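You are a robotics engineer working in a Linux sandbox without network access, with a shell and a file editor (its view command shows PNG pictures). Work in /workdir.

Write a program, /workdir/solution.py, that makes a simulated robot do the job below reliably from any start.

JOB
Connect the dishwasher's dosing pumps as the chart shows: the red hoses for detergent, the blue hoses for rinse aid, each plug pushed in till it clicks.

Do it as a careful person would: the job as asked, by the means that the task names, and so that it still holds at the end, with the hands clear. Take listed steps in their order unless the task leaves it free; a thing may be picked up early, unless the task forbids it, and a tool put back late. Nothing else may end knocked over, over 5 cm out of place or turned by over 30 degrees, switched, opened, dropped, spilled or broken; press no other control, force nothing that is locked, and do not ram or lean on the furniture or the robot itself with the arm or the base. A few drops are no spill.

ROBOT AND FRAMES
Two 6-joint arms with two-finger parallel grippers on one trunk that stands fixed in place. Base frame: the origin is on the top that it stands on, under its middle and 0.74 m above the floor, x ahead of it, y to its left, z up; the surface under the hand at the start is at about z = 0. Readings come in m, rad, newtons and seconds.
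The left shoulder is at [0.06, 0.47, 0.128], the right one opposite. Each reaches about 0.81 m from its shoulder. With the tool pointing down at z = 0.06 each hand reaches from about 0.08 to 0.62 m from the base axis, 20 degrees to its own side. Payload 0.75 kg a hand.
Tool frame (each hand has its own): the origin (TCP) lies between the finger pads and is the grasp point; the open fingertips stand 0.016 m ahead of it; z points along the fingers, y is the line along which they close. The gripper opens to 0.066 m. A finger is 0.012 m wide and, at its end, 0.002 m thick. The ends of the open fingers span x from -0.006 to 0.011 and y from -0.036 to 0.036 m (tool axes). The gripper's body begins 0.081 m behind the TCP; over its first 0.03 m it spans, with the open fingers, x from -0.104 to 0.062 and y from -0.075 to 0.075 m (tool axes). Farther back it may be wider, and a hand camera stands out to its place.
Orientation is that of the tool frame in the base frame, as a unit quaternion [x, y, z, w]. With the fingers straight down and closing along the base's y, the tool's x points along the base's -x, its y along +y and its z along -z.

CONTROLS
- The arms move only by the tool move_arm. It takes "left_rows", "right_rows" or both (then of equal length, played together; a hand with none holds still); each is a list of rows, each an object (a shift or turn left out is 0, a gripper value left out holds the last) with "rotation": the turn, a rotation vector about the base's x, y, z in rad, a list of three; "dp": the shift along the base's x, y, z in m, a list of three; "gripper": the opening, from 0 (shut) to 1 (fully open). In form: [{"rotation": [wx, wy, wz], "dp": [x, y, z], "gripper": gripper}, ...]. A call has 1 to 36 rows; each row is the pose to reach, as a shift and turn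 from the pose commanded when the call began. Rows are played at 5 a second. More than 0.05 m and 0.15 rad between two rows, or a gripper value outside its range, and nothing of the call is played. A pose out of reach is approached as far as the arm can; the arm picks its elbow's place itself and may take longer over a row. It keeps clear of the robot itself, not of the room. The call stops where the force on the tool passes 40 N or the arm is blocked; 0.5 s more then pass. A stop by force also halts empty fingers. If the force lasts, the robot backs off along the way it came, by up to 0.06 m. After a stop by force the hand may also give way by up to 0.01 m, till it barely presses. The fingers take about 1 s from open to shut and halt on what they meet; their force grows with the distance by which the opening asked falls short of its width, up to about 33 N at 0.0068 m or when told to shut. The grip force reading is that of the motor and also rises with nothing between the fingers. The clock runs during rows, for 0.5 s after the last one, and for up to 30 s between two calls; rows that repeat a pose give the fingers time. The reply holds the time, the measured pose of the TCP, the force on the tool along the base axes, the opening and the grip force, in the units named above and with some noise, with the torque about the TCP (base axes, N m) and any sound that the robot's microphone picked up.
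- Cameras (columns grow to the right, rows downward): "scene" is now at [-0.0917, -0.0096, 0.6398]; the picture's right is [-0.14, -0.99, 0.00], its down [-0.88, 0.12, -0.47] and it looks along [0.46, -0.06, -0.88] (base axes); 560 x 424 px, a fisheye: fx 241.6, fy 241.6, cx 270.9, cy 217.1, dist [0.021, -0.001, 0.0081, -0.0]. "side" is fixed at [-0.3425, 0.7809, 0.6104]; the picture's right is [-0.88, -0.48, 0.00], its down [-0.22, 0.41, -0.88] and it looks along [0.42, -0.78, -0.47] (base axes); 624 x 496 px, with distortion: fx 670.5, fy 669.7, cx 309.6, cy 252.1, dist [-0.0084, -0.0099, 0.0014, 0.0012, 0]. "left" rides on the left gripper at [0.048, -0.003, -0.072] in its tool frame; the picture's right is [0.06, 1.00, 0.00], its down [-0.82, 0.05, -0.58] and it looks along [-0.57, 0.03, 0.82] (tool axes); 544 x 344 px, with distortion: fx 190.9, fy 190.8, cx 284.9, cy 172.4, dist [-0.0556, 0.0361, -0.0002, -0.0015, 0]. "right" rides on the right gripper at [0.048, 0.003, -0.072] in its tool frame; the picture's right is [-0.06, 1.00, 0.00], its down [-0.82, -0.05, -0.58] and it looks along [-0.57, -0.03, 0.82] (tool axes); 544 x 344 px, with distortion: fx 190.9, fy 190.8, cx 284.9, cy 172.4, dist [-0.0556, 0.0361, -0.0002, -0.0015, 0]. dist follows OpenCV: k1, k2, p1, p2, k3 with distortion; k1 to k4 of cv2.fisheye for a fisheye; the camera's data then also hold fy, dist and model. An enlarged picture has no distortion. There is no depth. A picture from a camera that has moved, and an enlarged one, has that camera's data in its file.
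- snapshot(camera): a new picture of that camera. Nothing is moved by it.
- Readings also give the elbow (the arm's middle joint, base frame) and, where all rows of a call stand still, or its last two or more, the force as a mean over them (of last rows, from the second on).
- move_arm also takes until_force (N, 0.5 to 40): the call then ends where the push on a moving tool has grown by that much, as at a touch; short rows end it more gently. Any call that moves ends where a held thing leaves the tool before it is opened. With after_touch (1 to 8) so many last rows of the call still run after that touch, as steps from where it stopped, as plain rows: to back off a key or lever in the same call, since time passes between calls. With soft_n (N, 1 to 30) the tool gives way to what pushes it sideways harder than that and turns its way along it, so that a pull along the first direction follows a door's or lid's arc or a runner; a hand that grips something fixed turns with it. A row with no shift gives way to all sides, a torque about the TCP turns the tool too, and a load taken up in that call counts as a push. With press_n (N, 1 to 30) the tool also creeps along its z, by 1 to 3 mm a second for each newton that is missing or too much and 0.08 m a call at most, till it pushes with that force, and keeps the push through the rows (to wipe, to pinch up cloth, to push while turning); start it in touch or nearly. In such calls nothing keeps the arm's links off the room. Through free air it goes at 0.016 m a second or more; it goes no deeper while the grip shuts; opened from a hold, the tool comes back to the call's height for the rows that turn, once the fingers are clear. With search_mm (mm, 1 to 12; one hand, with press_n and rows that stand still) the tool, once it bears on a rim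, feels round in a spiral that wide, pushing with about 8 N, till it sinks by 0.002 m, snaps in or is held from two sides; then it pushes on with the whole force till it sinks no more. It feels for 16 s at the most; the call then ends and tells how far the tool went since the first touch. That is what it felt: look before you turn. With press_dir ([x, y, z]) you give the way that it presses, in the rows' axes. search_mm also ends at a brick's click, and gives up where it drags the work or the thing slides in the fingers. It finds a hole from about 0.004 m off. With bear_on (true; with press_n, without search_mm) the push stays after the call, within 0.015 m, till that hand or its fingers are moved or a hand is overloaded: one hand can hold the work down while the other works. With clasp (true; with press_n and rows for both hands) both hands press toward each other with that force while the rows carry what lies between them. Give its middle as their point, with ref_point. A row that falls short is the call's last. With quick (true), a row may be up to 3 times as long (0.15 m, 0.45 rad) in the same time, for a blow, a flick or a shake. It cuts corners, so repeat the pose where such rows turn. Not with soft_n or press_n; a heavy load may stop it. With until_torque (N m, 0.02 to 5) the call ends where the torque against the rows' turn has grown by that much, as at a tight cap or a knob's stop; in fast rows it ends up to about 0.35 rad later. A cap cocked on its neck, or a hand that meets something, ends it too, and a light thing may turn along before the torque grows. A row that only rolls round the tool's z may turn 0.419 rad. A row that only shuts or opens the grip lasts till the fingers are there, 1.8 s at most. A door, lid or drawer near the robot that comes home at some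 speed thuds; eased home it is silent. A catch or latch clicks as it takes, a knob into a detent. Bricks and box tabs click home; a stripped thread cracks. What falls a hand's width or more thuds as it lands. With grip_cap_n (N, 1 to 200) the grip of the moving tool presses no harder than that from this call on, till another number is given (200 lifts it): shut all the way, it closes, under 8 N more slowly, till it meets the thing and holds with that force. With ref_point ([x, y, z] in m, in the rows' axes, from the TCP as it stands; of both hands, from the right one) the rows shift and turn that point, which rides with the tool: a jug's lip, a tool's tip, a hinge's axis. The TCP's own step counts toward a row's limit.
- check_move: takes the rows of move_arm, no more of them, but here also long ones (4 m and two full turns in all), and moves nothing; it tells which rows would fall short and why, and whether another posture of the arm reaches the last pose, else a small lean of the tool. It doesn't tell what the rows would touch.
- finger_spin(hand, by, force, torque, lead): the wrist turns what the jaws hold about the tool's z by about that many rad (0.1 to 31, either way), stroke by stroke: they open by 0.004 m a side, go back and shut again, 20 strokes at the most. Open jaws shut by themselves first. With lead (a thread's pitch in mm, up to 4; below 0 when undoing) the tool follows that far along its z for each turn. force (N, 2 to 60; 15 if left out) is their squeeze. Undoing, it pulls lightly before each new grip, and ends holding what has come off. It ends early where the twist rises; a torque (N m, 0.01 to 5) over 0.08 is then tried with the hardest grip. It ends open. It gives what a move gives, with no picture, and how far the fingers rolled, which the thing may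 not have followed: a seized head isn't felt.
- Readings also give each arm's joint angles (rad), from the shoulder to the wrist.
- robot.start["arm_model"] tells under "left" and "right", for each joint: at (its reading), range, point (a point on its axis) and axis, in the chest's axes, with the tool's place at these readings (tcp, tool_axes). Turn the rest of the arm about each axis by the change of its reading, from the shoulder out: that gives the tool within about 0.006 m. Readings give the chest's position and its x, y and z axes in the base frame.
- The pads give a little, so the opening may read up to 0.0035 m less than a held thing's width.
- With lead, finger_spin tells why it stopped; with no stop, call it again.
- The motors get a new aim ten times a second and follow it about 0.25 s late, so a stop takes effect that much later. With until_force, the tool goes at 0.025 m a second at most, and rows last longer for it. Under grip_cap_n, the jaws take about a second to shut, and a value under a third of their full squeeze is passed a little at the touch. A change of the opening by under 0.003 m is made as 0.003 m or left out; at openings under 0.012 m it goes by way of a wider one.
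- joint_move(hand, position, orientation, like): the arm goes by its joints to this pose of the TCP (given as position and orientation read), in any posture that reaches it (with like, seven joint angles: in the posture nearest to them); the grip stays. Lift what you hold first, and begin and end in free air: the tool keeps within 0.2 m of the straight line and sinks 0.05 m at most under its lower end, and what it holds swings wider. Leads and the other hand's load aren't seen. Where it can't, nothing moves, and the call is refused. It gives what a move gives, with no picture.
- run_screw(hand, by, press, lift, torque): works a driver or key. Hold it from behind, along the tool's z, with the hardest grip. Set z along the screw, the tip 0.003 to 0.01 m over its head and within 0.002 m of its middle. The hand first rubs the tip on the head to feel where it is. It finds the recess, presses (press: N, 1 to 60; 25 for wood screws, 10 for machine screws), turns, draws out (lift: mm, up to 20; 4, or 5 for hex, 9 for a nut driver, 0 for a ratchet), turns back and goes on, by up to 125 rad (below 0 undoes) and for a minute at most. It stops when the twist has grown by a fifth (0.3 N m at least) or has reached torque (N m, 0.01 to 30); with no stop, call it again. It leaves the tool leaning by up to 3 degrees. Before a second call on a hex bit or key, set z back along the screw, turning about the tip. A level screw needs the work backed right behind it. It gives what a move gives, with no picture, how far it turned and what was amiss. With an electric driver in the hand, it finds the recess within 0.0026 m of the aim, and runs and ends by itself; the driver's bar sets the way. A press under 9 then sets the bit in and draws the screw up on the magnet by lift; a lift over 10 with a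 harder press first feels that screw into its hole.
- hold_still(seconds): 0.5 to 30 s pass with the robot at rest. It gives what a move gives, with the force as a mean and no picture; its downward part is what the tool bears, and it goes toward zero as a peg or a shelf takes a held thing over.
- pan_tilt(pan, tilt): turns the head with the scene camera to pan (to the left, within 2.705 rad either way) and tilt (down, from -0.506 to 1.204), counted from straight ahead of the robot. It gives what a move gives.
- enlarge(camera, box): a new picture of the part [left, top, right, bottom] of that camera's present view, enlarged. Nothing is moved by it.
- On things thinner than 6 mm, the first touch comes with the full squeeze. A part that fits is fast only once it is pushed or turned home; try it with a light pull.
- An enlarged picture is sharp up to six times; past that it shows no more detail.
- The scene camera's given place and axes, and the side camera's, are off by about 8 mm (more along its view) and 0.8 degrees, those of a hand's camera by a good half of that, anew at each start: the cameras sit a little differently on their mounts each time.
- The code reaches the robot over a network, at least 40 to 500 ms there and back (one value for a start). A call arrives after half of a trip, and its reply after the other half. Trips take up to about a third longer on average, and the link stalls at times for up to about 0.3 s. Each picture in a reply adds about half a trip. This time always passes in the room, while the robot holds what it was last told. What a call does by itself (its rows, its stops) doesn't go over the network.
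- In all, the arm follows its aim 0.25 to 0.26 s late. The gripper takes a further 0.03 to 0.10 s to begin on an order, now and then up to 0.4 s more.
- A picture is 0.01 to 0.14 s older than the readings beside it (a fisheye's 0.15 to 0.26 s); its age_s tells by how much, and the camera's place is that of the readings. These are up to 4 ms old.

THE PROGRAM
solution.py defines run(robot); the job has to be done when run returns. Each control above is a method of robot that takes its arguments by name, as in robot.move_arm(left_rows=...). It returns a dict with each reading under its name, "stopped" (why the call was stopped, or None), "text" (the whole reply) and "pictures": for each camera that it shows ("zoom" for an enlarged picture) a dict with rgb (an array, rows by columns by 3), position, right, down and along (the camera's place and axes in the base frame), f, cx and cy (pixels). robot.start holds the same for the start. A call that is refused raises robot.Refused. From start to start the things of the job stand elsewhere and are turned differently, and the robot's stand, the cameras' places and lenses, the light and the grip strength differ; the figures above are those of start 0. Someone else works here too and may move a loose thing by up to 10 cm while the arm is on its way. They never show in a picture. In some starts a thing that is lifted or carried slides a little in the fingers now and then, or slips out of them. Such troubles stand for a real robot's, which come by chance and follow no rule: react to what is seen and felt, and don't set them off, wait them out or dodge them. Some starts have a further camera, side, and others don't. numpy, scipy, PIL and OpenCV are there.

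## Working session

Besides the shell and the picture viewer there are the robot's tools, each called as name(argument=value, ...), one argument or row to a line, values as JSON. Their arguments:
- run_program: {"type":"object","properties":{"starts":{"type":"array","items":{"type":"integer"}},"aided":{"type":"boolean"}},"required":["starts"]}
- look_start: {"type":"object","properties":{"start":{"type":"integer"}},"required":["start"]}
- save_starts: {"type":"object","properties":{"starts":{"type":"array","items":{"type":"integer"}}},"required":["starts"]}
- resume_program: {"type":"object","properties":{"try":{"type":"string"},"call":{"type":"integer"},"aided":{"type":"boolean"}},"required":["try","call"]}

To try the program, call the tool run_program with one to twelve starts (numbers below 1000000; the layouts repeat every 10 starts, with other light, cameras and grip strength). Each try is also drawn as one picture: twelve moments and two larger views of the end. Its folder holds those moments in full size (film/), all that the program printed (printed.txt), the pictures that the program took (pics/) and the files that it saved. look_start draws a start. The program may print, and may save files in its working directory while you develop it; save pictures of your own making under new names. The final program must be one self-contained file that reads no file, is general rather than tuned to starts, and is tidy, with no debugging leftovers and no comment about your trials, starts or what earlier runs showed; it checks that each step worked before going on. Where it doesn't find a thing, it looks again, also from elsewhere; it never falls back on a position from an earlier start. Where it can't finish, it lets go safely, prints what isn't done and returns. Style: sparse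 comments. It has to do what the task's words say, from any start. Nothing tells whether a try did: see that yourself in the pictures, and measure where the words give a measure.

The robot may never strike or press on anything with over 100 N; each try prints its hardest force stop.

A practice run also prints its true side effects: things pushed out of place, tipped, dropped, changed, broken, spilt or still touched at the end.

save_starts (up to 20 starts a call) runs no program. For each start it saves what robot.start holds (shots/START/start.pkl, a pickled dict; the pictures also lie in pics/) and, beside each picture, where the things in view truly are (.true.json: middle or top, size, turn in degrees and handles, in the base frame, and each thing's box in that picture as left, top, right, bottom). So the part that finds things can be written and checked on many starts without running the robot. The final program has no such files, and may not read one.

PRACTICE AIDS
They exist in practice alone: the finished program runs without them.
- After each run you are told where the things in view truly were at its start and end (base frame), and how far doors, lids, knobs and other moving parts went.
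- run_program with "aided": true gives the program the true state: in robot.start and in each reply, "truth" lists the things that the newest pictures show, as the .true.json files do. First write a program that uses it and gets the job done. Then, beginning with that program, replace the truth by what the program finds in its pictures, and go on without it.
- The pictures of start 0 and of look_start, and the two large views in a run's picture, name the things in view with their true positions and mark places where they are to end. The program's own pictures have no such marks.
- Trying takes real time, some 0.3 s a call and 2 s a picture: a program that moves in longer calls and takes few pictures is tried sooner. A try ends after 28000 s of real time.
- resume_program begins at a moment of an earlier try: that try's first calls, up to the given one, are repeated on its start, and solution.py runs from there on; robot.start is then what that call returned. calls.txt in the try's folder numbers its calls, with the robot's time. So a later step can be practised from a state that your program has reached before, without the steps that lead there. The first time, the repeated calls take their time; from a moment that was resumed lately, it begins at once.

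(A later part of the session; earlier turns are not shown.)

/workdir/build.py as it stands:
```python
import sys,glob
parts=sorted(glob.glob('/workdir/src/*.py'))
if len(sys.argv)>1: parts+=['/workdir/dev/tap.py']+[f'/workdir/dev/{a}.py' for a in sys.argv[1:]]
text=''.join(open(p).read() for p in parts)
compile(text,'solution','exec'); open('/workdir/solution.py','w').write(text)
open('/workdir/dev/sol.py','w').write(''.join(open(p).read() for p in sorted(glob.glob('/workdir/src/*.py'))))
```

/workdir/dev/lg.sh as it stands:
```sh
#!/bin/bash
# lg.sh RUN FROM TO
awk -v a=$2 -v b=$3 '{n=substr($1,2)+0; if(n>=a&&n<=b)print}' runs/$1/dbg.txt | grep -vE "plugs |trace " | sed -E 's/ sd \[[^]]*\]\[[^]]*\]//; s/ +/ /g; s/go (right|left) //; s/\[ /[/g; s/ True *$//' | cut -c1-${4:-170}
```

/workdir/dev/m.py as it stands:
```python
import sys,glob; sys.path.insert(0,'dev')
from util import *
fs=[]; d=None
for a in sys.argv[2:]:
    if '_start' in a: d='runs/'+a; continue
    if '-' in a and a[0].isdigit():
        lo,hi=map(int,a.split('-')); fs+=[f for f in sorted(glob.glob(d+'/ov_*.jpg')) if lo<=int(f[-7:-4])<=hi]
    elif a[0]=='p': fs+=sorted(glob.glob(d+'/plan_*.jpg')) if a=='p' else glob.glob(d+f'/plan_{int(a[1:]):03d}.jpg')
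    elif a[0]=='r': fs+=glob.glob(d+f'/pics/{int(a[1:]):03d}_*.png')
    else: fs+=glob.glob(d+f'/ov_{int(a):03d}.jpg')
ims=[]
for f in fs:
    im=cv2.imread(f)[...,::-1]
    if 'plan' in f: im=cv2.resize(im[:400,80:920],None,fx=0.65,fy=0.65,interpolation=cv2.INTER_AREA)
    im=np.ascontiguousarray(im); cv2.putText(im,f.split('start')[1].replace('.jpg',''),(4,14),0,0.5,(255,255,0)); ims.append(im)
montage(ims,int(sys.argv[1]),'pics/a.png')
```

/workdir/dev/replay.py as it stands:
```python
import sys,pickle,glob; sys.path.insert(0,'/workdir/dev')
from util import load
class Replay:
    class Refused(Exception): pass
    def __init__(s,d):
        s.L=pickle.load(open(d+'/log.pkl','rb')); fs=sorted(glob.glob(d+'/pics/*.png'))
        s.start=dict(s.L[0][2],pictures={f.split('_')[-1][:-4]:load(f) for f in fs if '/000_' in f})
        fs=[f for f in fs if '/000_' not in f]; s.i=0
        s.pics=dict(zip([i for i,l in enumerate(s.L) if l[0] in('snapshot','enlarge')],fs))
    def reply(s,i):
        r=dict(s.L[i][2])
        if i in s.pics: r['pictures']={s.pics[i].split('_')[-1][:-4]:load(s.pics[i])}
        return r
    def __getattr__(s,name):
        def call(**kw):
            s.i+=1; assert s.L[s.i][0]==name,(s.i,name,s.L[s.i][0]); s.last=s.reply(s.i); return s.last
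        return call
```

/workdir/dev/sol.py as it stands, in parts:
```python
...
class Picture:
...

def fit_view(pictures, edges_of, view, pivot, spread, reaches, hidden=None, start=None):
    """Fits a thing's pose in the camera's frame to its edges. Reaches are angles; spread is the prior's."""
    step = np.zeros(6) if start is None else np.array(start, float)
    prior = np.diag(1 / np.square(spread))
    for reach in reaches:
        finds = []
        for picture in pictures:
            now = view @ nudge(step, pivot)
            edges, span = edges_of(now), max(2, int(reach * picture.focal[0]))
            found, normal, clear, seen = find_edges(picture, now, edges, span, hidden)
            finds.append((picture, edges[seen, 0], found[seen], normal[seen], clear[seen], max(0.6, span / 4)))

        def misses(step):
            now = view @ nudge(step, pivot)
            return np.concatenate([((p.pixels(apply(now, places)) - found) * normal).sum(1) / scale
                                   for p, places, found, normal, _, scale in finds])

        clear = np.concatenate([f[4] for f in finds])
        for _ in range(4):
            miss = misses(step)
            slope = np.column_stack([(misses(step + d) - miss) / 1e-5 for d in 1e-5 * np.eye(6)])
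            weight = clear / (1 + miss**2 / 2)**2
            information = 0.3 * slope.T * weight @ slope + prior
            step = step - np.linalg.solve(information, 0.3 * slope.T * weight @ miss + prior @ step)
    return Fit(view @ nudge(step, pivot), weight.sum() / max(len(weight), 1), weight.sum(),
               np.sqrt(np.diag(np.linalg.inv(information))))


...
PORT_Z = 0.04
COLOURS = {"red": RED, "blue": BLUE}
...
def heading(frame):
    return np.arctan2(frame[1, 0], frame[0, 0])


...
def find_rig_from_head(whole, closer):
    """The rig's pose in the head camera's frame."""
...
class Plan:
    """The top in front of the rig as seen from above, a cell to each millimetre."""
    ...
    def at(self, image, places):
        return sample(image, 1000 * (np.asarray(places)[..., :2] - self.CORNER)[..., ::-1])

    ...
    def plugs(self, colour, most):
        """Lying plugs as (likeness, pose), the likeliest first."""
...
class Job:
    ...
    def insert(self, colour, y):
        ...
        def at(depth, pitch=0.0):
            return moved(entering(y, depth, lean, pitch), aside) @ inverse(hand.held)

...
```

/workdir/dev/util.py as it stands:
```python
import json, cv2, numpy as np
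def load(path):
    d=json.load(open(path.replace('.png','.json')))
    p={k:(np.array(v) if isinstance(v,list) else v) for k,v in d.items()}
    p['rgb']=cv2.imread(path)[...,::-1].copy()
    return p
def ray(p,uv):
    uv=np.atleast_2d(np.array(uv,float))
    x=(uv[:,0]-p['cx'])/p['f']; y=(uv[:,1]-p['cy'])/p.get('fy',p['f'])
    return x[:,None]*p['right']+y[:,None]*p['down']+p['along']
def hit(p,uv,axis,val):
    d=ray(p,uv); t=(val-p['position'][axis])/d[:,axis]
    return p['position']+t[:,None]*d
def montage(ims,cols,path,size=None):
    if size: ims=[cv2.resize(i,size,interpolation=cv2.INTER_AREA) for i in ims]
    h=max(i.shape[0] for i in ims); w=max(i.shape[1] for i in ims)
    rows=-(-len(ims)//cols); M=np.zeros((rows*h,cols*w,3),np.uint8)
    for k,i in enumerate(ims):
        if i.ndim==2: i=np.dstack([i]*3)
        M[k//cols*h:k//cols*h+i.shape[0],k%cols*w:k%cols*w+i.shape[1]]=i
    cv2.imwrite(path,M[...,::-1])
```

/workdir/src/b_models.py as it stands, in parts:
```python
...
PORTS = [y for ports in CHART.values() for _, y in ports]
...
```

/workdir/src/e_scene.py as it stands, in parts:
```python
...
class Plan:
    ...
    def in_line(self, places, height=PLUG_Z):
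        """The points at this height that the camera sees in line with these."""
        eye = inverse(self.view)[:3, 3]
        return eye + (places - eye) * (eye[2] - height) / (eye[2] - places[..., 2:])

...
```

```bash
cd /workdir; python3 build.py; cat > dev/r4.py <<'E'
import sys; sys.path.insert(0,'dev')
from replay import *
from sol import *
np.set_printoptions(precision=2,suppress=True)
for d in sys.argv[1:]:
    R=Replay('runs/'+d); x0=0.25 if d[-1]=='6' else 0.3
    idx=[i for i,l in enumerate(R.L) if l[1].get('camera')=='scene']
    pic=lambda i:Picture(list(R.reply(i)['pictures'].values())[0])
    view=find_rig_from_head(pic(idx[0]),[pic(idx[1]),pic(idx[2])]).view; last=None
    for a,b in zip(idx[3::2],idx[4::2]):
        T={(t['name'],tuple(t['centre'])):t for i in (a,b) for t in R.L[i][2]['truth'] if 'plug' in t['name']}.values()
        key=str(sorted(tuple(np.round(t['centre'],2)) for t in T))
        if key==last: continue
        last=key
        p=Plan([pic(a),pic(b)],view); out=[]
        seat=[y for y in PORTS if any(np.linalg.norm(np.array(t['centre'])-[x0-0.012,y+0.02,0.04])<0.007 for t in T)]
        for y in PORTS:
            v=p.at(sum(p.tints.values()),p.in_line(np.linspace([-0.038,y,PORT_Z],[-0.026,y,PORT_Z],7))).mean()
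            if (y in seat and v<0.7) or (y not in seat and v>0.1): out.append(f'shows {y} {y in seat} {v:.2f}')
        for c in COLOURS:
            C=p.plugs(c,7); used=set()
            for t in T:
                q=np.array(t['centre'])-[x0,0.02,0]
                if c not in t['name'] or any(np.linalg.norm(q-[-0.012,y,0.04])<0.007 for y in PORTS): continue
                q2=p.in_line(q); m=[k for k,(s,f) in enumerate(C) if np.linalg.norm(f[:2,3]-q2[:2])<0.01 and np.cos(heading(f)-np.radians(t['yaw']+90))>0.9]
                if not m: out.append(f'MISS {c} {q*1000}')
                else:
                    used.add(m[0])
                    if C[m[0]][0]<0.88: out.append(f'weak {c} {q*1000} {C[m[0]][0]:.2f}')
            out+=[f'false {c} {f[:2,3]*1000} {s:.2f}' for k,(s,f) in enumerate(C) if k not in used and s>0.76]
        if out: print(d,b,out)
E
(python3 dev/r4.py 026_start50 026_start51 026_start53 026_start54 > /tmp/a.txt &  python3 dev/r4.py 026_start55 026_start57 026_start58 026_start59 > /tmp/b.txt; wait); cat /tmp/a.txt /tmp/b.txt | cut -c1-220
```

```text
026_start50 269 ['false red [-79.  42.] 0.79', 'weak blue [-49.  43.   7.] 0.78']
026_start50 313 ['false red [-79.  42.] 0.78', 'weak blue [-49.  43.   7.] 0.78']
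026_start50 332 ['false red [-78.  42.] 0.79', 'weak blue [-49.  43.   7.] 0.77']
026_start50 372 ['false red [-79.  42.] 0.79', 'weak blue [-49.  43.   7.] 0.78']
026_start50 393 ['weak blue [ -44. -160.   40.] 0.85', 'false blue [ -96. -163.] 0.80']
026_start51 360 ['false blue [-137. -163.] 0.81']
026_start54 224 ['weak red [-125.  -13.    7.] 0.83']
026_start54 421 ['false blue [-148. -157.] 0.77']
026_start55 28 ['MISS blue [-142. -260.   10.]', 'MISS blue [-157. -280.   10.]', 'false blue [-139. -262.] 0.90', 'false blue [-154. -283.] 0.87']
026_start55 47 ['MISS blue [-142. -260.   10.]', 'MISS blue [-157. -280.   10.]', 'false blue [-139. -262.] 0.90', 'false blue [-154. -283.] 0.87']
026_start55 64 ['MISS blue [-142. -260.   10.]', 'MISS blue [-157. -280.   10.]', 'false blue [-139. -262.] 0.90', 'false blue [-154. -283.] 0.87']
026_start55 106 ['MISS blue [-142. -260.   10.]', 'MISS blue [-157. -280.   10.]', 'false blue [-139. -262.] 0.90', 'false blue [-154. -283.] 0.87']
026_start55 144 ['MISS blue [-142. -260.   10.]', 'MISS blue [-157. -280.   10.]', 'false blue [-139. -262.] 0.90', 'false blue [-154. -283.] 0.87']
026_start55 166 ['MISS blue [-142. -260.   10.]', 'MISS blue [-157. -280.   10.]', 'false blue [-139. -262.] 0.90', 'false blue [-154. -283.] 0.87']
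026_start55 207 ['MISS blue [-142. -260.   10.]', 'MISS blue [-157. -280.   10.]', 'false blue [-139. -262.] 0.90', 'false blue [-154. -283.] 0.87']
026_start55 250 ['MISS blue [-142. -260.   10.]', 'MISS blue [-157. -280.   10.]', 'false blue [-139. -262.] 0.90', 'false blue [-154. -283.] 0.87']
026_start55 269 ['MISS blue [-142. -260.   10.]', 'MISS blue [-157. -280.   10.]', 'false blue [-139. -262.] 0.90', 'false blue [-154. -283.] 0.87']
026_start55 310 ['MISS blue [-142. -260.   10.]', 'MISS blue [-157. -280.   10.]', 'false blue [-139. -262.] 0.90', 'false blue [-154. -283.] 0.87']
026_start55 351 ['MISS blue [-142. -260.   10.]', 'MISS blue [-157. -280.   10.]', 'false blue [-139. -262.] 0.90', 'false blue [-154. -283.] 0.87']
026_start55 363 ['MISS blue [-104. -241.    8.]', 'MISS blue [-126. -272.   10.]', 'false blue [-103. -241.] 1.00', 'false blue [-125. -274.] 0.99']
026_start55 383 ['MISS blue [ -86. -222.    8.]', 'MISS blue [-107. -256.   10.]', 'false blue [-105. -259.] 0.99', 'false blue [ -85. -223.] 0.98']
026_start55 427 ['false blue [-153. -164.] 0.85', 'false blue [-180. -137.] 0.82']
026_start57 239 ['false blue [-141. -162.] 0.79']
026_start57 264 ['false blue [-141. -162.] 0.79']
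026_start57 308 ['false blue [-141. -162.] 0.79']
026_start57 355 ['false blue [-141. -162.] 0.79']
026_start57 397 ['weak blue [ -24. -196.    8.] 0.82']
026_start57 562 ['false blue [-166.  -97.] 0.77']
026_start57 608 ['false blue [-166.  -97.] 0.77']
026_start57 652 ['false blue [-166.  -97.] 0.77']
```

```bash
cd /workdir; python3 build.py dbg drop; cp dev/sol.py dev/sol027.py
```

```text
(no output)
```

run_program(
  starts=[50,51,57,59,62,63,66,68],
  aided=true,
)

```text
start 50: the program ran to its end; ended at 799 s after 543 calls; force stops 0; side effects: none; picture: runs/027_start50/film.png
truly, at the start (base frame, m): red hose middle [0.1, 0.283, 0.004]; red hose plug middle [0.201, 0.345, 0.007], turned -76.0 degrees; red hose plug middle [0.218, 0.275, 0.007], turned -76.0 degrees; red hose middle [0.081, 0.16, 0.004]; red hose plug middle [0.199, 0.17, 0.007], turned -103.0 degrees; red hose plug middle [0.183, 0.1, 0.007], turned -103.0 degrees; blue hose middle [0.122, -0.278, 0.004]; blue hose plug middle [0.24, -0.293, 0.007], turned -115.0 degrees; blue hose plug middle [0.209, -0.359, 0.007], turned -115.0 degrees; blue hose middle [0.134, 0.043, 0.004]; blue hose plug middle [0.25, 0.071, 0.007], turned -94.0 degrees; blue hose plug middle [0.244, -0.001, 0.007], turned -94.0 degrees
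truly, at the end (base frame, m): red hose middle [0.18, 0.285, 0.023]; red hose plug middle [0.29, 0.35, 0.04], turned -90.0 degrees; red hose plug middle [0.29, 0.219, 0.04], turned -90.0 degrees; red hose middle [0.179, 0.108, 0.022]; red hose plug middle [0.29, 0.165, 0.04], turned -90.0 degrees; red hose plug middle [0.29, 0.05, 0.04], turned -90.0 degrees; blue hose middle [0.185, -0.217, 0.02]; blue hose plug middle [0.29, -0.125, 0.04], turned -90.0 degrees; blue hose plug middle [0.29, -0.31, 0.04], turned -92.0 degrees; blue hose middle [0.183, -0.095, 0.024]; blue hose plug middle [0.29, -0.01, 0.04], turned -90.0 degrees; blue hose plug middle [0.29, -0.179, 0.04], turned -90.0 degrees
All eight plugs are clicked in as the chart shows.
|28:~0.33D|52:0.199D|70:~0.33+|114:0.199+|156:0.03D|176:0.145D|194:0.145+|236:0.03+|277:~-0.33+|323:-0.145D|342:-0.145+|382:-0.199D|401:-0.03+|442:draw-0.199|455:-0.199+|496:........

start 51: the program ran to its end; ended at 868 s after 566 calls; force stops 0; side effects: none; picture: runs/027_start51/film.png
truly, at the start (base frame, m): red hose middle [0.086, 0.285, 0.004]; red hose plug middle [0.184, 0.352, 0.007], turned -73.0 degrees; red hose plug middle [0.205, 0.283, 0.007], turned -73.0 degrees; red hose middle [0.084, 0.116, 0.004]; red hose plug middle [0.197, 0.154, 0.007], turned -89.0 degrees; red hose plug middle [0.198, 0.082, 0.007], turned -89.0 degrees; blue hose middle [0.129, -0.284, 0.004]; blue hose plug middle [0.242, -0.247, 0.007], turned -90.0 degrees; blue hose plug middle [0.243, -0.319, 0.007], turned -90.0 degrees; blue hose middle [0.09, -0.118, 0.004]; blue hose plug middle [0.171, -0.031, 0.007], turned -60.0 degrees; blue hose plug middle [0.207, -0.094, 0.007], turned -60.0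 degrees
truly, at the end (base frame, m): red hose middle [0.18, 0.284, 0.022]; red hose plug middle [0.29, 0.35, 0.04], turned -89.0 degrees; red hose plug middle [0.29, 0.219, 0.04], turned -90.0 degrees; red hose middle [0.179, 0.108, 0.023]; red hose plug middle [0.29, 0.165, 0.04], turned -90.0 degrees; red hose plug middle [0.29, 0.05, 0.04], turned -90.0 degrees; blue hose middle [0.184, -0.217, 0.026]; blue hose plug middle [0.29, -0.125, 0.04], turned -90.0 degrees; blue hose plug middle [0.29, -0.31, 0.04], turned -91.0 degrees; blue hose middle [0.183, -0.095, 0.021]; blue hose plug middle [0.29, -0.01, 0.04], turned -89.0 degrees; blue hose plug middle [0.29, -0.179, 0.04], turned -91.0 degrees
All eight plugs are clicked in as the chart shows.
|28:0.145+|73:0.03D|92:0.03+|136:-0.03D|157:~0.33D|180:0.199D|199:0.199+|238:~0.33+|279:-0.03+|317:-0.199D|338:-0.199+|385:-0.145D|404:-0.33D|421:-0.145+|467:draw-0.33|477:-0.33+|518:........

start 57: the program ran to its end; ended at 932 s after 578 calls; force stops 0; side effects: none; picture: runs/027_start57/film.png
truly, at the start (base frame, m): red hose middle [0.124, 0.293, 0.004]; red hose plug middle [0.208, 0.377, 0.007], turned -62.0 degrees; red hose plug middle [0.241, 0.313, 0.007], turned -62.0 degrees; red hose middle [0.151, 0.112, 0.004]; red hose plug middle [0.269, 0.118, 0.007], turned -105.0 degrees; red hose plug middle [0.251, 0.049, 0.007], turned -105.0 degrees; blue hose middle [0.06, -0.273, 0.004]; blue hose plug middle [0.175, -0.241, 0.007], turned -92.0 degrees; blue hose plug middle [0.172, -0.313, 0.007], turned -92.0 degrees; blue hose middle [0.112, -0.095, 0.004]; blue hose plug middle [0.23, -0.102, 0.007], turned -111.0 degrees; blue hose plug middle [0.204, -0.169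, 0.007], turned -111.0 degrees
truly, at the end (base frame, m): red hose middle [0.18, 0.285, 0.022]; red hose plug middle [0.29, 0.35, 0.04], turned -90.0 degrees; red hose plug middle [0.29, 0.219, 0.04], turned -90.0 degrees; red hose middle [0.179, 0.108, 0.022]; red hose plug middle [0.29, 0.165, 0.04], turned -90.0 degrees; red hose plug middle [0.29, 0.05, 0.04], turned -90.0 degrees; blue hose middle [0.184, -0.218, 0.025]; blue hose plug middle [0.29, -0.125, 0.04], turned -89.0 degrees; blue hose plug middle [0.29, -0.31, 0.04], turned -91.0 degrees; blue hose middle [0.183, -0.095, 0.021]; blue hose plug middle [0.29, -0.01, 0.04], turned -89.0 degrees; blue hose plug middle [0.29, -0.179, 0.04], turned -91.0 degrees
All eight plugs are clicked in as the chart shows.
|28:0.03D|47:0.145D|68:-0.199D|91:-0.03D|109:-0.03+|153:-0.199+|196:-0.145D|214:-0.33D|232:~0.33D|256:~0.33+|299:0.199+|346:-0.145+|389:draw-0.33|402:-0.33+|444:0.03+|491:0.145+|529:........

start 59: the program ran to its end; ended at 742 s after 530 calls; force stops 0; side effects: none; picture: runs/027_start59/film.png
truly, at the start (base frame, m): red hose middle [-0.023, 0.198, 0.004]; red hose plug middle [0.067, 0.284, 0.007], turned -62.0 degrees; red hose plug middle [0.095, 0.202, 0.008], turned -66.0 degrees; red hose middle [0.117, 0.205, 0.004]; red hose plug middle [0.236, 0.208, 0.007], turned -106.0 degrees; red hose plug middle [0.216, 0.139, 0.007], turned -106.0 degrees; blue hose middle [0.075, -0.23, 0.004]; blue hose plug middle [0.187, -0.19, 0.007], turned -88.0 degrees; blue hose plug middle [0.189, -0.262, 0.007], turned -88.0 degrees; blue hose middle [0.135, -0.072, 0.004]; blue hose plug middle [0.236, -0.009, 0.007], turned -76.0 degrees; blue hose plug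 middle [0.254, -0.079, 0.007], turned -76.0 degrees
truly, at the end (base frame, m): red hose middle [0.18, 0.284, 0.022]; red hose plug middle [0.29, 0.35, 0.04], turned -90.0 degrees; red hose plug middle [0.29, 0.219, 0.04], turned -90.0 degrees; red hose middle [0.179, 0.108, 0.022]; red hose plug middle [0.29, 0.165, 0.04], turned -90.0 degrees; red hose plug middle [0.29, 0.05, 0.04], turned -91.0 degrees; blue hose middle [0.185, -0.218, 0.02]; blue hose plug middle [0.29, -0.125, 0.039], turned -90.0 degrees; blue hose plug middle [0.29, -0.31, 0.04], turned -91.0 degrees; blue hose middle [0.183, -0.094, 0.024]; blue hose plug middle [0.29, -0.01, 0.04], turned -90.0 degrees; blue hose plug middle [0.29, -0.179, 0.04], turned -91.0 degrees
All eight plugs are clicked in as the chart shows.
|28:-0.145D|48:-0.33+|91:-0.145+|134:-0.199D|154:-0.199+|195:-0.03D|214:-0.03+|260:0.03+|308:0.145+|354:0.33D|372:0.33+|410:draw0.199|423:0.199D|444:0.199+|482:........

start 62: the program ran to its end; ended at 765 s after 547 calls; force stops 0; side effects: none; picture: runs/027_start62/film.png
truly, at the start (base frame, m): red hose middle [-0.013, 0.224, 0.004]; red hose plug middle [0.091, 0.282, 0.007], turned -79.0 degrees; red hose plug middle [0.106, 0.211, 0.007], turned -79.0 degrees; red hose middle [0.041, 0.108, 0.004]; red hose plug middle [0.16, 0.104, 0.007], turned -110.0 degrees; red hose plug middle [0.136, 0.036, 0.007], turned -110.0 degrees; blue hose middle [0.056, -0.276, 0.004]; blue hose plug middle [0.159, -0.218, 0.007], turned -78.0 degrees; blue hose plug middle [0.174, -0.288, 0.007], turned -78.0 degrees; blue hose middle [0.112, -0.107, 0.004]; blue hose plug middle [0.216, -0.049, 0.007], turned -79.0 degrees; blue hose plug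 middle [0.23, -0.119, 0.007], turned -79.0 degrees
truly, at the end (base frame, m): red hose middle [0.18, 0.284, 0.022]; red hose plug middle [0.29, 0.35, 0.039], turned -90.0 degrees; red hose plug middle [0.29, 0.219, 0.04], turned -90.0 degrees; red hose middle [0.179, 0.107, 0.022]; red hose plug middle [0.29, 0.165, 0.04], turned -90.0 degrees; red hose plug middle [0.29, 0.05, 0.04], turned -90.0 degrees; blue hose middle [0.184, -0.217, 0.024]; blue hose plug middle [0.29, -0.125, 0.04], turned -90.0 degrees; blue hose plug middle [0.29, -0.31, 0.04], turned -91.0 degrees; blue hose middle [0.183, -0.094, 0.021]; blue hose plug middle [0.29, -0.01, 0.04], turned -90.0 degrees; blue hose plug middle [0.29, -0.179, 0.04], turned -91.0 degrees
All eight plugs are clicked in as the chart shows.
|28:-0.03+|70:-0.199D|89:-0.199+|130:-0.145D|148:-0.33D|168:-0.33+|213:draw-0.145|223:-0.145+|265:0.33D|282:0.199D|300:0.199+|339:0.33+|386:0.03D|407:0.03+|452:0.145+|496:........

start 63: the program ran to its end; ended at 695 s after 541 calls; force stops 0; side effects: none; picture: runs/027_start63/film.png
truly, at the start (base frame, m): red hose middle [0.05, 0.284, 0.004]; red hose plug middle [0.168, 0.277, 0.007], turned -110.0 degrees; red hose plug middle [0.143, 0.21, 0.007], turned -110.0 degrees; red hose middle [0.097, 0.172, 0.004]; red hose plug middle [0.215, 0.162, 0.007], turned -113.0 degrees; red hose plug middle [0.187, 0.095, 0.007], turned -113.0 degrees; blue hose middle [0.046, -0.292, 0.004]; blue hose plug middle [0.159, -0.255, 0.007], turned -90.0 degrees; blue hose plug middle [0.159, -0.327, 0.007], turned -90.0 degrees; blue hose middle [0.135, -0.101, 0.004]; blue hose plug middle [0.252, -0.126, 0.007], turned -120.0 degrees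; blue hose plug middle [0.216, -0.188, 0.007], turned -120.0 degrees
truly, at the end (base frame, m): red hose middle [0.18, 0.284, 0.022]; red hose plug middle [0.29, 0.35, 0.04], turned -90.0 degrees; red hose plug middle [0.29, 0.219, 0.04], turned -90.0 degrees; red hose middle [0.179, 0.107, 0.022]; red hose plug middle [0.29, 0.165, 0.04], turned -90.0 degrees; red hose plug middle [0.29, 0.05, 0.04], turned -90.0 degrees; blue hose middle [0.184, -0.217, 0.026]; blue hose plug middle [0.29, -0.125, 0.04], turned -89.0 degrees; blue hose plug middle [0.29, -0.31, 0.04], turned -91.0 degrees; blue hose middle [0.183, -0.095, 0.021]; blue hose plug middle [0.29, -0.01, 0.04], turned -90.0 degrees; blue hose plug middle [0.29, -0.179, 0.04], turned -91.0 degrees
All eight plugs are clicked in as the chart shows.
|28:0.03+|72:0.145D|91:0.145+|130:0.199+|174:0.33D|195:0.33 NOINS|215:0.33+|255:-0.199D|274:-0.03+|319:-0.199+|362:-0.145D|379:-0.33D|396:-0.145+|440:draw-0.33|451:-0.33+|493:........

start 66: the program ran to its end; ended at 1257 s after 718 calls; force stops 0; side effects: none; picture: runs/027_start66/film.png
truly, at the start (base frame, m): red hose middle [0.009, 0.241, 0.004]; red hose plug middle [0.081, 0.336, 0.007], turned -55.0 degrees; red hose plug middle [0.123, 0.277, 0.007], turned -55.0 degrees; red hose middle [0.044, 0.098, 0.004]; red hose plug middle [0.143, 0.164, 0.007], turned -74.0 degrees; red hose plug middle [0.163, 0.094, 0.007], turned -74.0 degrees; blue hose middle [0.04, -0.304, 0.004]; blue hose plug middle [0.156, -0.277, 0.007], turned -94.0 degrees; blue hose plug middle [0.151, -0.348, 0.007], turned -94.0 degrees; blue hose middle [0.062, -0.146, 0.004]; blue hose plug middle [0.134, -0.051, 0.007], turned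 -55.0 degrees; blue hose plug middle [0.175, -0.11, 0.007], turned -55.0 degrees
truly, at the end (base frame, m): red hose middle [0.13, 0.289, 0.022]; red hose plug middle [0.24, 0.35, 0.04], turned -89.0 degrees; red hose plug middle [0.24, 0.219, 0.04], turned -90.0 degrees; red hose middle [0.129, 0.104, 0.022]; red hose plug middle [0.24, 0.165, 0.04], turned -89.0 degrees; red hose plug middle [0.24, 0.05, 0.04], turned -90.0 degrees; blue hose middle [0.134, -0.217, 0.026]; blue hose plug middle [0.24, -0.125, 0.04], turned -90.0 degrees; blue hose plug middle [0.24, -0.31, 0.04], turned -91.0 degrees; blue hose middle [0.133, -0.095, 0.021]; blue hose plug middle [0.24, -0.01, 0.04], turned -89.0 degrees; blue hose plug middle [0.24, -0.179, 0.04], turned -90.0 degrees
All eight plugs are clicked in as the chart shows.
|28:-0.03D|48:0.03D|67:0.03+|111:0.145D|130:0.145+|173:0.33 NOINS|192:-0.03+|236:-0.199D|255:-0.199+|300:0.199D|317:0.199+|360:0.33 NOPICK|376:draw0.33|389:draw0.33|405:~0.33 NOPICK|420:~0.33 NOPICK|433:~0.33 NOPICK|446:~0.33 NOPICK|460:draw0.33|514:0.33+|557:~-0.33D|580:-0.145+|621:-0.33+|666:........

start 68: the program ran to its end; ended at 742 s after 564 calls; force stops 0; side effects: none; picture: runs/027_start68/film.png
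truly, at the start (base frame, m): red hose middle [0.137, 0.248, 0.004]; red hose plug middle [0.221, 0.333, 0.007], turned -62.0 degrees; red hose plug middle [0.254, 0.27, 0.007], turned -62.0 degrees; red hose middle [0.153, 0.115, 0.004]; red hose plug middle [0.257, 0.172, 0.007], turned -79.0 degrees; red hose plug middle [0.271, 0.101, 0.007], turned -79.0 degrees; blue hose middle [0.098, -0.283, 0.004]; blue hose plug middle [0.216, -0.272, 0.007], turned -102.0 degrees; blue hose plug middle [0.201, -0.342, 0.007], turned -102.0 degrees; blue hose middle [0.075, -0.117, 0.004]; blue hose plug middle [0.183, -0.068, 0.007], turned -83.0 degrees; blue hose plug middle [0.191, -0.14, 0.007], turned -83.0 degrees
truly, at the end (base frame, m): red hose middle [0.18, 0.284, 0.022]; red hose plug middle [0.29, 0.35, 0.04], turned -90.0 degrees; red hose plug middle [0.29, 0.219, 0.04], turned -90.0 degrees; red hose middle [0.179, 0.108, 0.022]; red hose plug middle [0.29, 0.165, 0.04], turned -90.0 degrees; red hose plug middle [0.29, 0.05, 0.04], turned -90.0 degrees; blue hose middle [0.184, -0.217, 0.025]; blue hose plug middle [0.29, -0.125, 0.04], turned -90.0 degrees; blue hose plug middle [0.29, -0.31, 0.04], turned -90.0 degrees; blue hose middle [0.184, -0.094, 0.021]; blue hose plug middle [0.29, -0.01, 0.04], turned -90.0 degrees; blue hose plug middle [0.29, -0.179, 0.04], turned -91.0 degrees
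All eight plugs are clicked in as the chart shows.
|28:-0.199D|47:-0.03D|66:-0.199+|105:-0.03+|148:0.33+|189:0.199D|206:0.199+|247:0.145D|266:0.03D|288:0.03+|335:0.145+|383:~-0.33D|408:-0.145D|425:-0.145+|471:-0.33+|515:........
```

```bash
cd /workdir; dev/lg.sh 027_start66 173 191 200; dev/lg.sh 027_start66 360 520 170 | grep -vE "reaches" | head -120; python3 dev/m.py 3 027_start66 p173 p192 p360 p376 p389 p405 p420 p460 p514
```

```text
[173] TASKS [(0.12, 0.0, 'r', '[-168. 317.]', 0.33, True), (0.14, 0.0, 'b', '[-35. -34.]', -0.03, True), (0.18, 0.0, 'b', '[-34. -138.]', -0.199, True), (0.42, 0.0, 'r', '[-126. 259.]', 0.199, True), 
[174] reaches True [-175.9 311.3 19.2][- 
[174] HOLD [0. -35. 0.]
[176] [-175.9 311.3 49.2] miss [0.6 -0.5 -0.9] F [4.4 8.2 2.4]
[177] plug [-163.1 317.1 5.9][-0.8 0.9 36. ]truth [0.081, 0.336, 0.007] 35.0 90 (share 0.95 n 296)
[178] [-170.8 311.6 23.9] miss [-0.3 0.8 -0.7] F [-3.4 -1.4 8.5]
[179] plug [-163.6 317.7 5.5][-0.5 1. 35.8]truth [0.081, 0.336, 0.007] 35.0 90 (share 0.90 n 282)
[180] [-171.3 312.2 17.4] miss [0.2 -0.3 -0.1] F [-2.2 -1.8 7.3]
[182] plug [-163.4 317.9 5.3][-0.2 1.1 35.7]truth [0.081, 0.336, 0.007] 35.0 90 (share 0.79 n 248)
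[182] grip True 0.0137 [-7.9 -0.2 -5.6] [0.4 -0. -0.1] 0.79
[182] PICK True [-168. 317. 7.4][0. 0. 36.] 0.33
[183] reaches True [-57.4 330. 52.6][-0. 
[184] [-57.4 330. 52.6] miss [-2.6 1.4 -0.7] F [-0.5 1.2 8.4] True tip [-26.7 1.4 -0.7]
[185] plug [-51.3 330.9 40.8][-0.5 -7.9 0.1]truth [0.193, 0.35, 0.039] -4.0 99 (share 0.72 n 223)
[185] grip False 0.0137 [-8.6 -0.2 -5. ] [0.4 -9. -0.3] 0.72
[185] INSERT False
[186] [-170.9 312.4 25.4] miss [1.8 -1.2 1.8] F [-1.4 -1.7 6.5] True tip [-142.2 0.3 -20.6]
[187] [-170.9 312.4 19.4] miss [-0. 0.1 -0.5] F [0.1 -2.2 7.7] True tip [-144.3 2. -29.2]
[189] [-182.4 304.5 49.2] miss [0.9 0.1 -1.4] F [1.4 -0.4 -9.8] True tip [-154.7 -6. -0.1]
[190] [-47. 449.2 300. ] miss [-0.9 -2.6 1.7] F [-5.1 -2.4 -12.4]
[360] TASKS [(-3.0, 0.0, 'r', '[-156. 329.]', 0.33, True), (0.54, 0.0, 'b', '[-98. -370.]', -0.33, True), (0.73, 0.0, 'b', '[-93. -298.]', -0.145, True)]
[361] HOLD [0. -35. 0.]
[363] [-159.9 320.1 49.2] miss [0.2 0.4 -1.3] F [-0.2 -2.1 -3.1]
[364] plug [-147.2 329.9 4.9][-6. -3.7 64.7]truth [0.094, 0.345, 0.008] 65.0 90 (share 0.94 n 295)
[368] [-152.6 321.7 22.7] miss [1.3 -1.2 3.9] F [-2.3 -1.2 7.4]
[369] plug [-149.2 328.8 4.9][-5.8 -3.2 64.5]truth [0.094, 0.345, 0.008] 65.0 90 (share 0.85 n 292)
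[370] [-154.5 320.7 16.7] miss [4.3 0.4 7. ] F [-1.4 -1.2 6.1]
[371] [-154.5 320.7 16.7] miss [4.1 0.4 5.6] F [0.1 -2.8 6.7]
[372] [-154.5 320.7 16.7] miss [4.3 1.6 4.3] F [0.8 -2.2 7.2]
[373] [-154.5 320.7 16.7] miss [3.6 1.8 3.7] F [0.6 -1.2 7.5]
[373] PICK False [-156. 329. 7.4][0. 0. 66.] 0.33
[374] [-47. 449.2 300. ] miss [-0.9 2.3 -2.8] F [-4.5 -4.1 -11.9]
[376] TASKS [(-3.0, 0.0, 'r', '[-155. 329.]', 0.33, True), (0.54, 0.0, 'b', '[-98. -370.]', -0.33, True), (0.73, 0.0, 'b', '[-93. -298.]', -0.145, True)]
[377] HOLD [0. -35. 0.]
[378] [-174.8 284.5 45.6] miss [-0.1 1.8 -0.3] F [-0.3 -2.3 6.4]
[379] [-174.8 284.5 15.6] miss [1.1 2.8 0.3] F [-0.3 -2.8 6. ]
[380] [-174.8 284.5 15.6] miss [-0.3 2.5 -0.1] F [1.2 1.1 -5.1]
[381] [-174.8 284.5 15.6] miss [-0.4 2. 0. ] F [-0.4 2.4 -5. ]
[382] [-174.8 284.5 15.6] miss [0.1 1.7 0. ] F [-1.3 0.5 -5.2]
[383] SPOT [-150. 219. 0.]
[384] [-190.5 194. 17.8] miss [1.5 4.3 -0.9] F [-0.5 -1.4 6.1]
[384] DRAW [-155. 329. 7.4][0. 0. 66.] 0.0048
[386] [-202. 191. 46.2] miss [-1.5 4.6 -2.4] F [1.6 0.2 -8.8]
[387] [-47. 449.2 300. ] miss [-2.6 2.1 2.2] F [-4.8 1.2 -11.2]
[389] TASKS [(-3.0, 0.0, 'r', '[-180. 328.]', 0.33, True), (0.54, 0.0, 'b', '[-98. -370.]', -0.33, True), (0.73, 0.0, 'b', '[-93. -298.]', -0.145, True)]
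[391] HOLD [0. -17. 0.]
[394] [-189. 285.8 45.3] miss [-0.1 3.2 -0.2] F [-1.5 -0.5 -10.1]
[395] [-189. 285.8 15.3] miss [-0.7 3.7 1.4] F [-0.5 -1.5 7.9]
[396] [-189. 285.8 15.3] miss [-0.1 3.6 -0.1] F [-0.6 9.1 2.7]
[397] [-189. 285.8 15.3] miss [0.7 2.5 0.1] F [-0.4 7.8 1. ]
[398] [-189. 285.8 15.3] miss [0.7 2.1 0.2] F [0.5 5.7 -0.1]
[399] SPOT [-160. 208. 0.]
[400] [-189.9 178.5 17.5] miss [-1.5 4.9 -2.3] F [-1.9 0. 11.3]
[400] DRAW [-180. 328. 7.4][0. 0. 78.] 0.0048
[402] [-193.4 173.5 49.6] miss [-0. 3.6 -2.6] F [0.9 0.3 -8.9]
[403] [-47. 449.2 300. ] miss [0. 1.6 2.7] F [-4.1 -3.6 -11.9]
[405] TASKS [(-3.0, 0.0, 'r', '[-212. 327.]', 0.33, True), (0.54, 0.0, 'b', '[-98. -370.]', -0.33, True), (0.73, 0.0, 'b', '[-93. -298.]', -0.145, True)]
[409] HOLD [9.7 -32.9 -2.9]
[412] [-208.9 317.9 51.1] miss [0.5 1.7 -0.4] F [0.7 1.4 -7.6]
[413] plug [-200.8 334.1 2.7][-5.2 -6. 89.4]truth [0.038, 0.344, 0.008] 89.0 90 (share 0.85 n 295)
[417] [-199.5 324.9 22.6] miss [-1.3 -1.8 15.3] F [0.5 -2. 6.9] False 
[417] PICK False [-212. 327. 7.4][0. 0. 90.] 0.33
[418] [-47. 449.2 300. ] miss [-154.5 -122.5 -250.5] F [0.4 0.9 -9.4]
[420] TASKS [(-3.0, 0.0, 'r', '[-210. 292.]', 0.33, True), (0.54, 0.0, 'b', '[-98. -370.]', -0.33, True), (0.73, 0.0, 'b', '[-93. -298.]', -0.145, True)]
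[424] HOLD [9.7 -32.9 -2.9]
[425] [-207.9 282.6 51.1] miss [0.3 -0.6 3.7] F [-0.5 -1.9 6.4]
[426] plug None (share 0.13 n 44)
[427] [-213.9 269.2 78.7] miss [1. 0.3 0.7] F [0.4 -1.7 5.7]
[428] plug None (share 0.13 n 40)
[429] [-210.8 276. 64.7] miss [0.1 3. 2.1] F [0. -2.4 6.8]
[430] plug None (share 0.10 n 29)
[430] PICK False [-210. 292. 7.4][0. 0. 84.] 0.33
[431] [-47. 449.2 300. ] miss [-0.3 -4.8 -2.4] F [-4.4 -1.8 -10.2]
[433] TASKS [(-3.0, 0.0, 'r', '[-212. 327.]', 0.33, True), (0.54, 0.0, 'b', '[-98. -370.]', -0.33, True), (0.73, 0.0, 'b', '[-93. -298.]', -0.145, True)]
[437] HOLD [9.7 -32.9 -2.9]
[438] [-208.9 317.9 51.1] miss [-0.6 3.7 1. ] F [-1.6 -2.2 6.5]
[439] plug [-200.4 334.1 2.7][-5.2 -6. 89.2]truth [0.038, 0.344, 0.008] 89.0 90 (share 0.83 n 287)
[443] [-199.2 324.9 22.5] miss [0.3 0.2 9.2] F [-0.5 -3.6 6. ] False 
[443] PICK False [-212. 327. 7.4][0. 0. 90.] 0.33
[444] [-47. 449.2 300. ] miss [-155. -121.8 -247. ] F [0.8 0.5 -9.4]
[446] TASKS [(-3.0, 0.0, 'r', '[-210. 293.]', 0.33, True), (0.54, 0.0, 'b', '[-98. -370.]', -0.33, True), (0.73, 0.0, 'b', '[-93. -298.]', -0.145, True)]
[450] HOLD [9.7 -32.9 -2.9]
[452] [-207.9 283.6 51.1] miss [-0.2 -2.2 -0.7] F [2.1 10.8 0.4]
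[453] plug None (share 0.10 n 34)
[454] [-213.9 270.1 78.7] miss [1.2 0.3 -1.1] F [0.5 -2.8 6.1]
[455] plug None (share 0.11 n 33)
[456] [-210.8 277. 64.7] miss [-0.9 1.6 -1.4] F [0.8 -1.8 5.6]
[457] plug None (share 0.33 n 107)
[457] PICK False [-210. 293. 7.4][0. 0. 84.] 0.33
[458] [-47. 449.2 300. ] miss [-0.8 -1.7 3.8] F [-5. 1.3 -10.9]
[460] TASKS [(-3.0, 0.0, 'r', '[-212. 327.]', 0.33, True), (0.54, 0.0, 'b', '[-98. -370.]', -0.33, True), (0.73, 0.0, 'b', '[-93. -298.]', -0.145, True)]
[464] HOLD None
[468] HOLD None
[472] HOLD None
[476] HOLD None
[480] HOLD None
[484] HOLD None
[488] HOLD None
[492] HOLD None
[496] HOLD None
[500] HOLD None
[504] HOLD None
[505] HOLD [0. -35. 0.]
[506] [-224.2 188.7 45.6] miss [1.4 2.7 -2.5] F [-2.2 -0.1 5.3]
[507] [-224.2 188.7 15.6] miss [-0.2 0.2 -0.1] F [2.3 -1.6 3.3]
[508] SPOT [-170. 207. 0.]
[509] [-182.7 69.2 17.2] miss [0.8 -0.2 0.7] F [-1.4 15. 9.7]
[509] DRAW [-212. 327. 7.4][0. 0. 90.] 0.0044
[511] [-175.5 83.1 48.4] miss [-3.6 1.1 -4.4] F [-2.5 -13.4 -7. ]
[512] [-47. 449.2 300. ] miss [1. -4.8 5.1] F [-5.5 -2.8 -11.1]
[514] TASKS [(-3.0, 0.0, 'r', '[-146. 328.]', 0.33, True), (0.54, 0.0, 'b', '[-98. -370.]', -0.33, True), (0.73, 0.0, 'b', '[-93. -298.]', -0.145, True)]
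[515] HOLD [0. -35. 0.]
[516] [-149.9 319.1 49.2] miss [1.5 2.5 0.6] F [-2. -1. 6.]
[517] plug [-137.7 328.8 4.8][-1.3 -0.8 64.6]truth [0.103, 0.344, 0.007] 65.0 90 (share 0.94 n 294)
[519] [-142.1 320.2 22.6] miss [-0.9 -0.8 -0.6] F [1.8 7.5 4.4]
[520] plug [-138.9 328.2 4.7][-0.9 -0.5 64.4]truth [0.103, 0.344, 0.007] 65.0 90 (share 0.88 n 276)
```

View /workdir/pics/a.png

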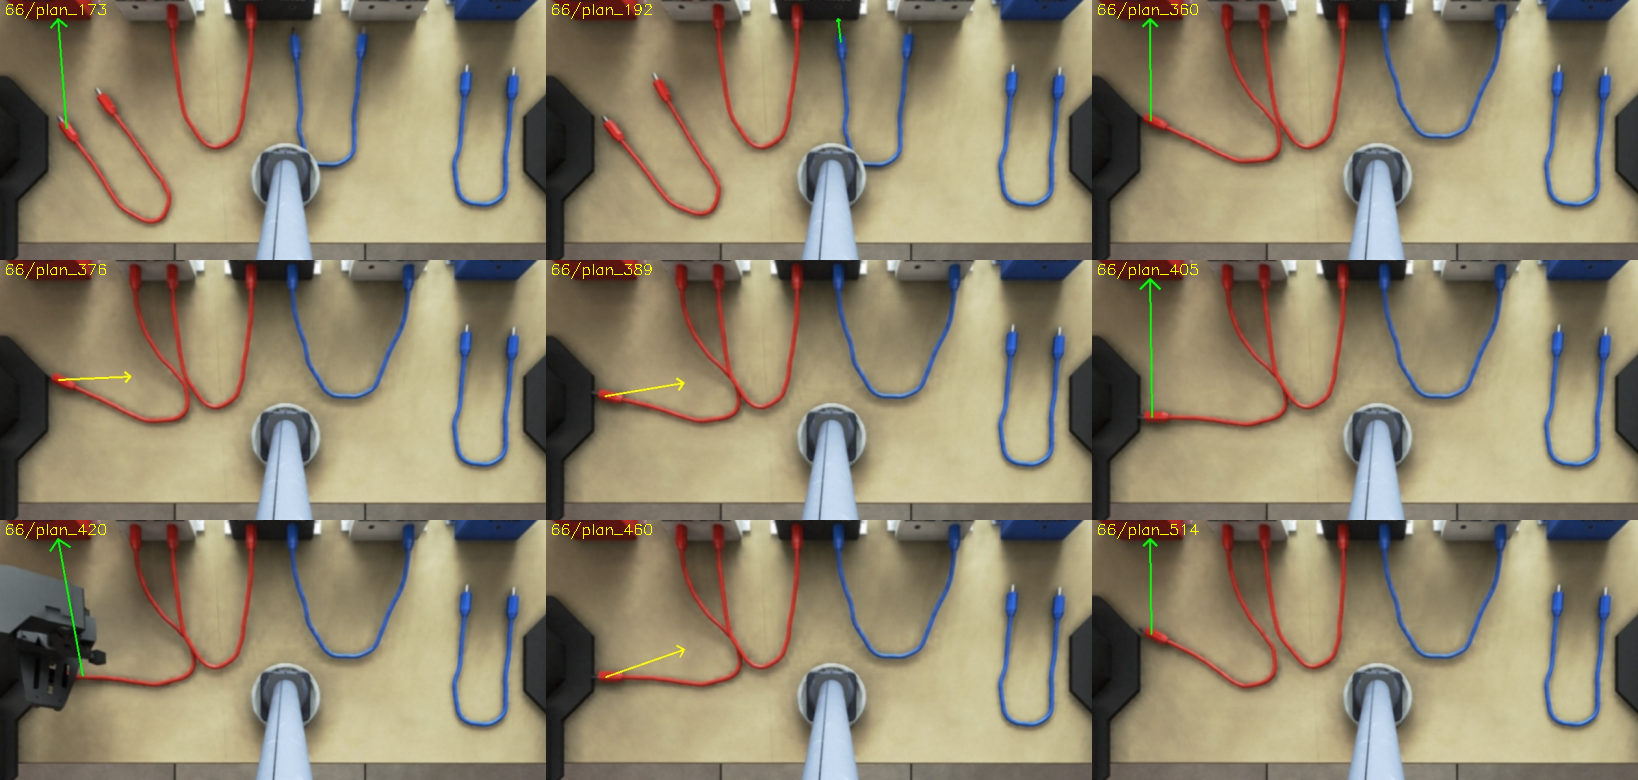

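```bash
cd /workdir; python3 - <<'E'
import pickle,glob
L=pickle.load(open('runs/027_start66/log.pkl','rb'))
for i in (370,414,417,418,421,425):
    print(i,L[i][0],len(L[i][1].get('left_rows',[])),L[i][2]['text'][:420].replace('\n',' '),L[i][2].get('left_joint angles'))
import collections
for d in sorted(glob.glob('runs/02[567]_start*')):
    L=pickle.load(open(d+'/log.pkl','rb'))
    print(d[5:],[i for i,l in enumerate(L) if l[0]=='move_arm' and ('out of reach' in l[2]['text'] or 'short' in l[2]['text'])],end='; ')
E
dev/lg.sh 027_start63 195 214 170 | grep -E "grip|rig|INSERT"
```

```text
370 move_arm 2 t: 698.3 left_position: [0.0927, 0.327, 0.0265] left_orientation: [-0.511, 0.805, 0.097, 0.285] left_wrist_force: [-1.4, -1.2, 6.1] left_torque: [0.36, -0.07, 0.13] left_width: 0.0244 left_finger_force: 0.1 left_joint angles: [1.738, -0.019, 0.0, 2.512, -0.304, 1.213, 3.06] left_elbow: [0.051, 0.4171, 0.4289] left hand out of reach, approached as far as the arm can: row 1 (row 1: joint 6 at its end (1 is at the shoul [1.738, -0.019, 0.0, 2.512, -0.304, 1.213, 3.06]
414 move_arm 3 t: 800.9 left_position: [0.0373, 0.3266, 0.0495] left_orientation: [-0.655, 0.703, 0.227, 0.158] left_wrist_force: [0.8, -1.8, 7.2] left_torque: [0.36, 0.06, 0.0] left_width: 0.0248 left_finger_force: 0.0 left_joint angles: [1.602, -0.075, 0.0, 2.433, 0.094, 1.335, 3.054] left_elbow: [0.0591, 0.4331, 0.432] left hand out of reach, approached as far as the arm can: row 1 (row 1: joint 6 at its end (1 is at the shoulde [1.602, -0.075, 0.0, 2.433, 0.094, 1.335, 3.054]
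417 move_arm 2 t: 804.4 left_position: [0.042, 0.3286, 0.0407] left_orientation: [-0.654, 0.703, 0.222, 0.169] left_wrist_force: [0.5, -2.0, 6.9] left_torque: [0.39, 0.05, 0.03] left_width: 0.0248 left_finger_force: 0.1 left_joint angles: [1.602, -0.047, 0.0, 2.447, 0.072, 1.304, 3.058] left_elbow: [0.0591, 0.425, 0.4309] left hand out of reach, approached as far as the arm can: row 1 (row 1: joint 6 at its end (1 is at the shoulde [1.602, -0.047, 0.0, 2.447, 0.072, 1.304, 3.058]
418 move_arm 21 t: 805.6 left_position: [0.0413, 0.3323, 0.0523] left_orientation: [-0.651, 0.702, 0.23, 0.174] left_wrist_force: [0.4, 0.9, -9.4] left_torque: [-0.4, -0.05, -0.07] left_width: 0.0248 left_finger_force: 0.1 left_joint angles: [1.602, -0.079, 0.0, 2.438, 0.075, 1.363, 3.06] left_elbow: [0.059, 0.4339, 0.4319] left hand out of reach, approached as far as the arm can: row 1 (row 1: joint 6 at its end (1 is at the should [1.602, -0.079, 0.0, 2.438, 0.075, 1.363, 3.06]
421 check_move 5 left hand would fall short: row 1, 2, 3, 4, 5 (row 1: joint 6 at its end (1 is at the shoulder); short by 0.019 m and 0.105 rad; no clear posture reaches the last pose from here; it does with the tool turned by [-0.035, -0.209, -0.14] rad about the base axes) None
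425 move_arm 8 t: 820.6 left_position: [0.0355, 0.2875, 0.0576] left_orientation: [-0.615, 0.741, 0.22, 0.155] left_wrist_force: [-0.5, -1.9, 6.4] left_torque: [0.36, 0.06, 0.08] left_width: 0.0248 left_finger_force: 0.0 left_joint angles: [1.628, 0.007, 0.0, 2.29, 0.072, 1.386, 2.979] left_elbow: [0.0562, 0.409, 0.4279] right_position: [0.2149, -0.4761, 0.3105] right_orientation: [0.062, 0.984, 0.018, 0.168] right_wrist_force: [-0 [1.628, 0.007, 0.0, 2.29, 0.072, 1.386, 2.979]
025_start40 []; 025_start41 []; 025_start42 []; 025_start45 []; 025_start46 []; 025_start47 []; 025_start48 []; 025_start49 []; 026_start50 [40, 41]; 026_start51 []; 026_start53 []; 026_start54 []; 026_start55 []; 026_start57 []; 026_start58 []; 026_start59 []; 027_start50 []; 027_start51 [167, 168, 169]; 027_start57 []; 027_start59 []; 027_start62 []; 027_start63 []; 027_start66 [365, 366, 367, 368, 370, 371, 372, 373, 414, 415, 416, 417, 418, 440, 441, 442, 443, 444]; 027_start68 [394, 395, 396, 397]; [203] grip True 0.0136 [-9.2 -0.3 -6.5] [1.1 7.1 -0.1] 0.72
[207] grip False 0.0136 [-9.2 -0.3 -6.5] [1.1 7.1 -0.1] 0.24
[207] INSERT False
```

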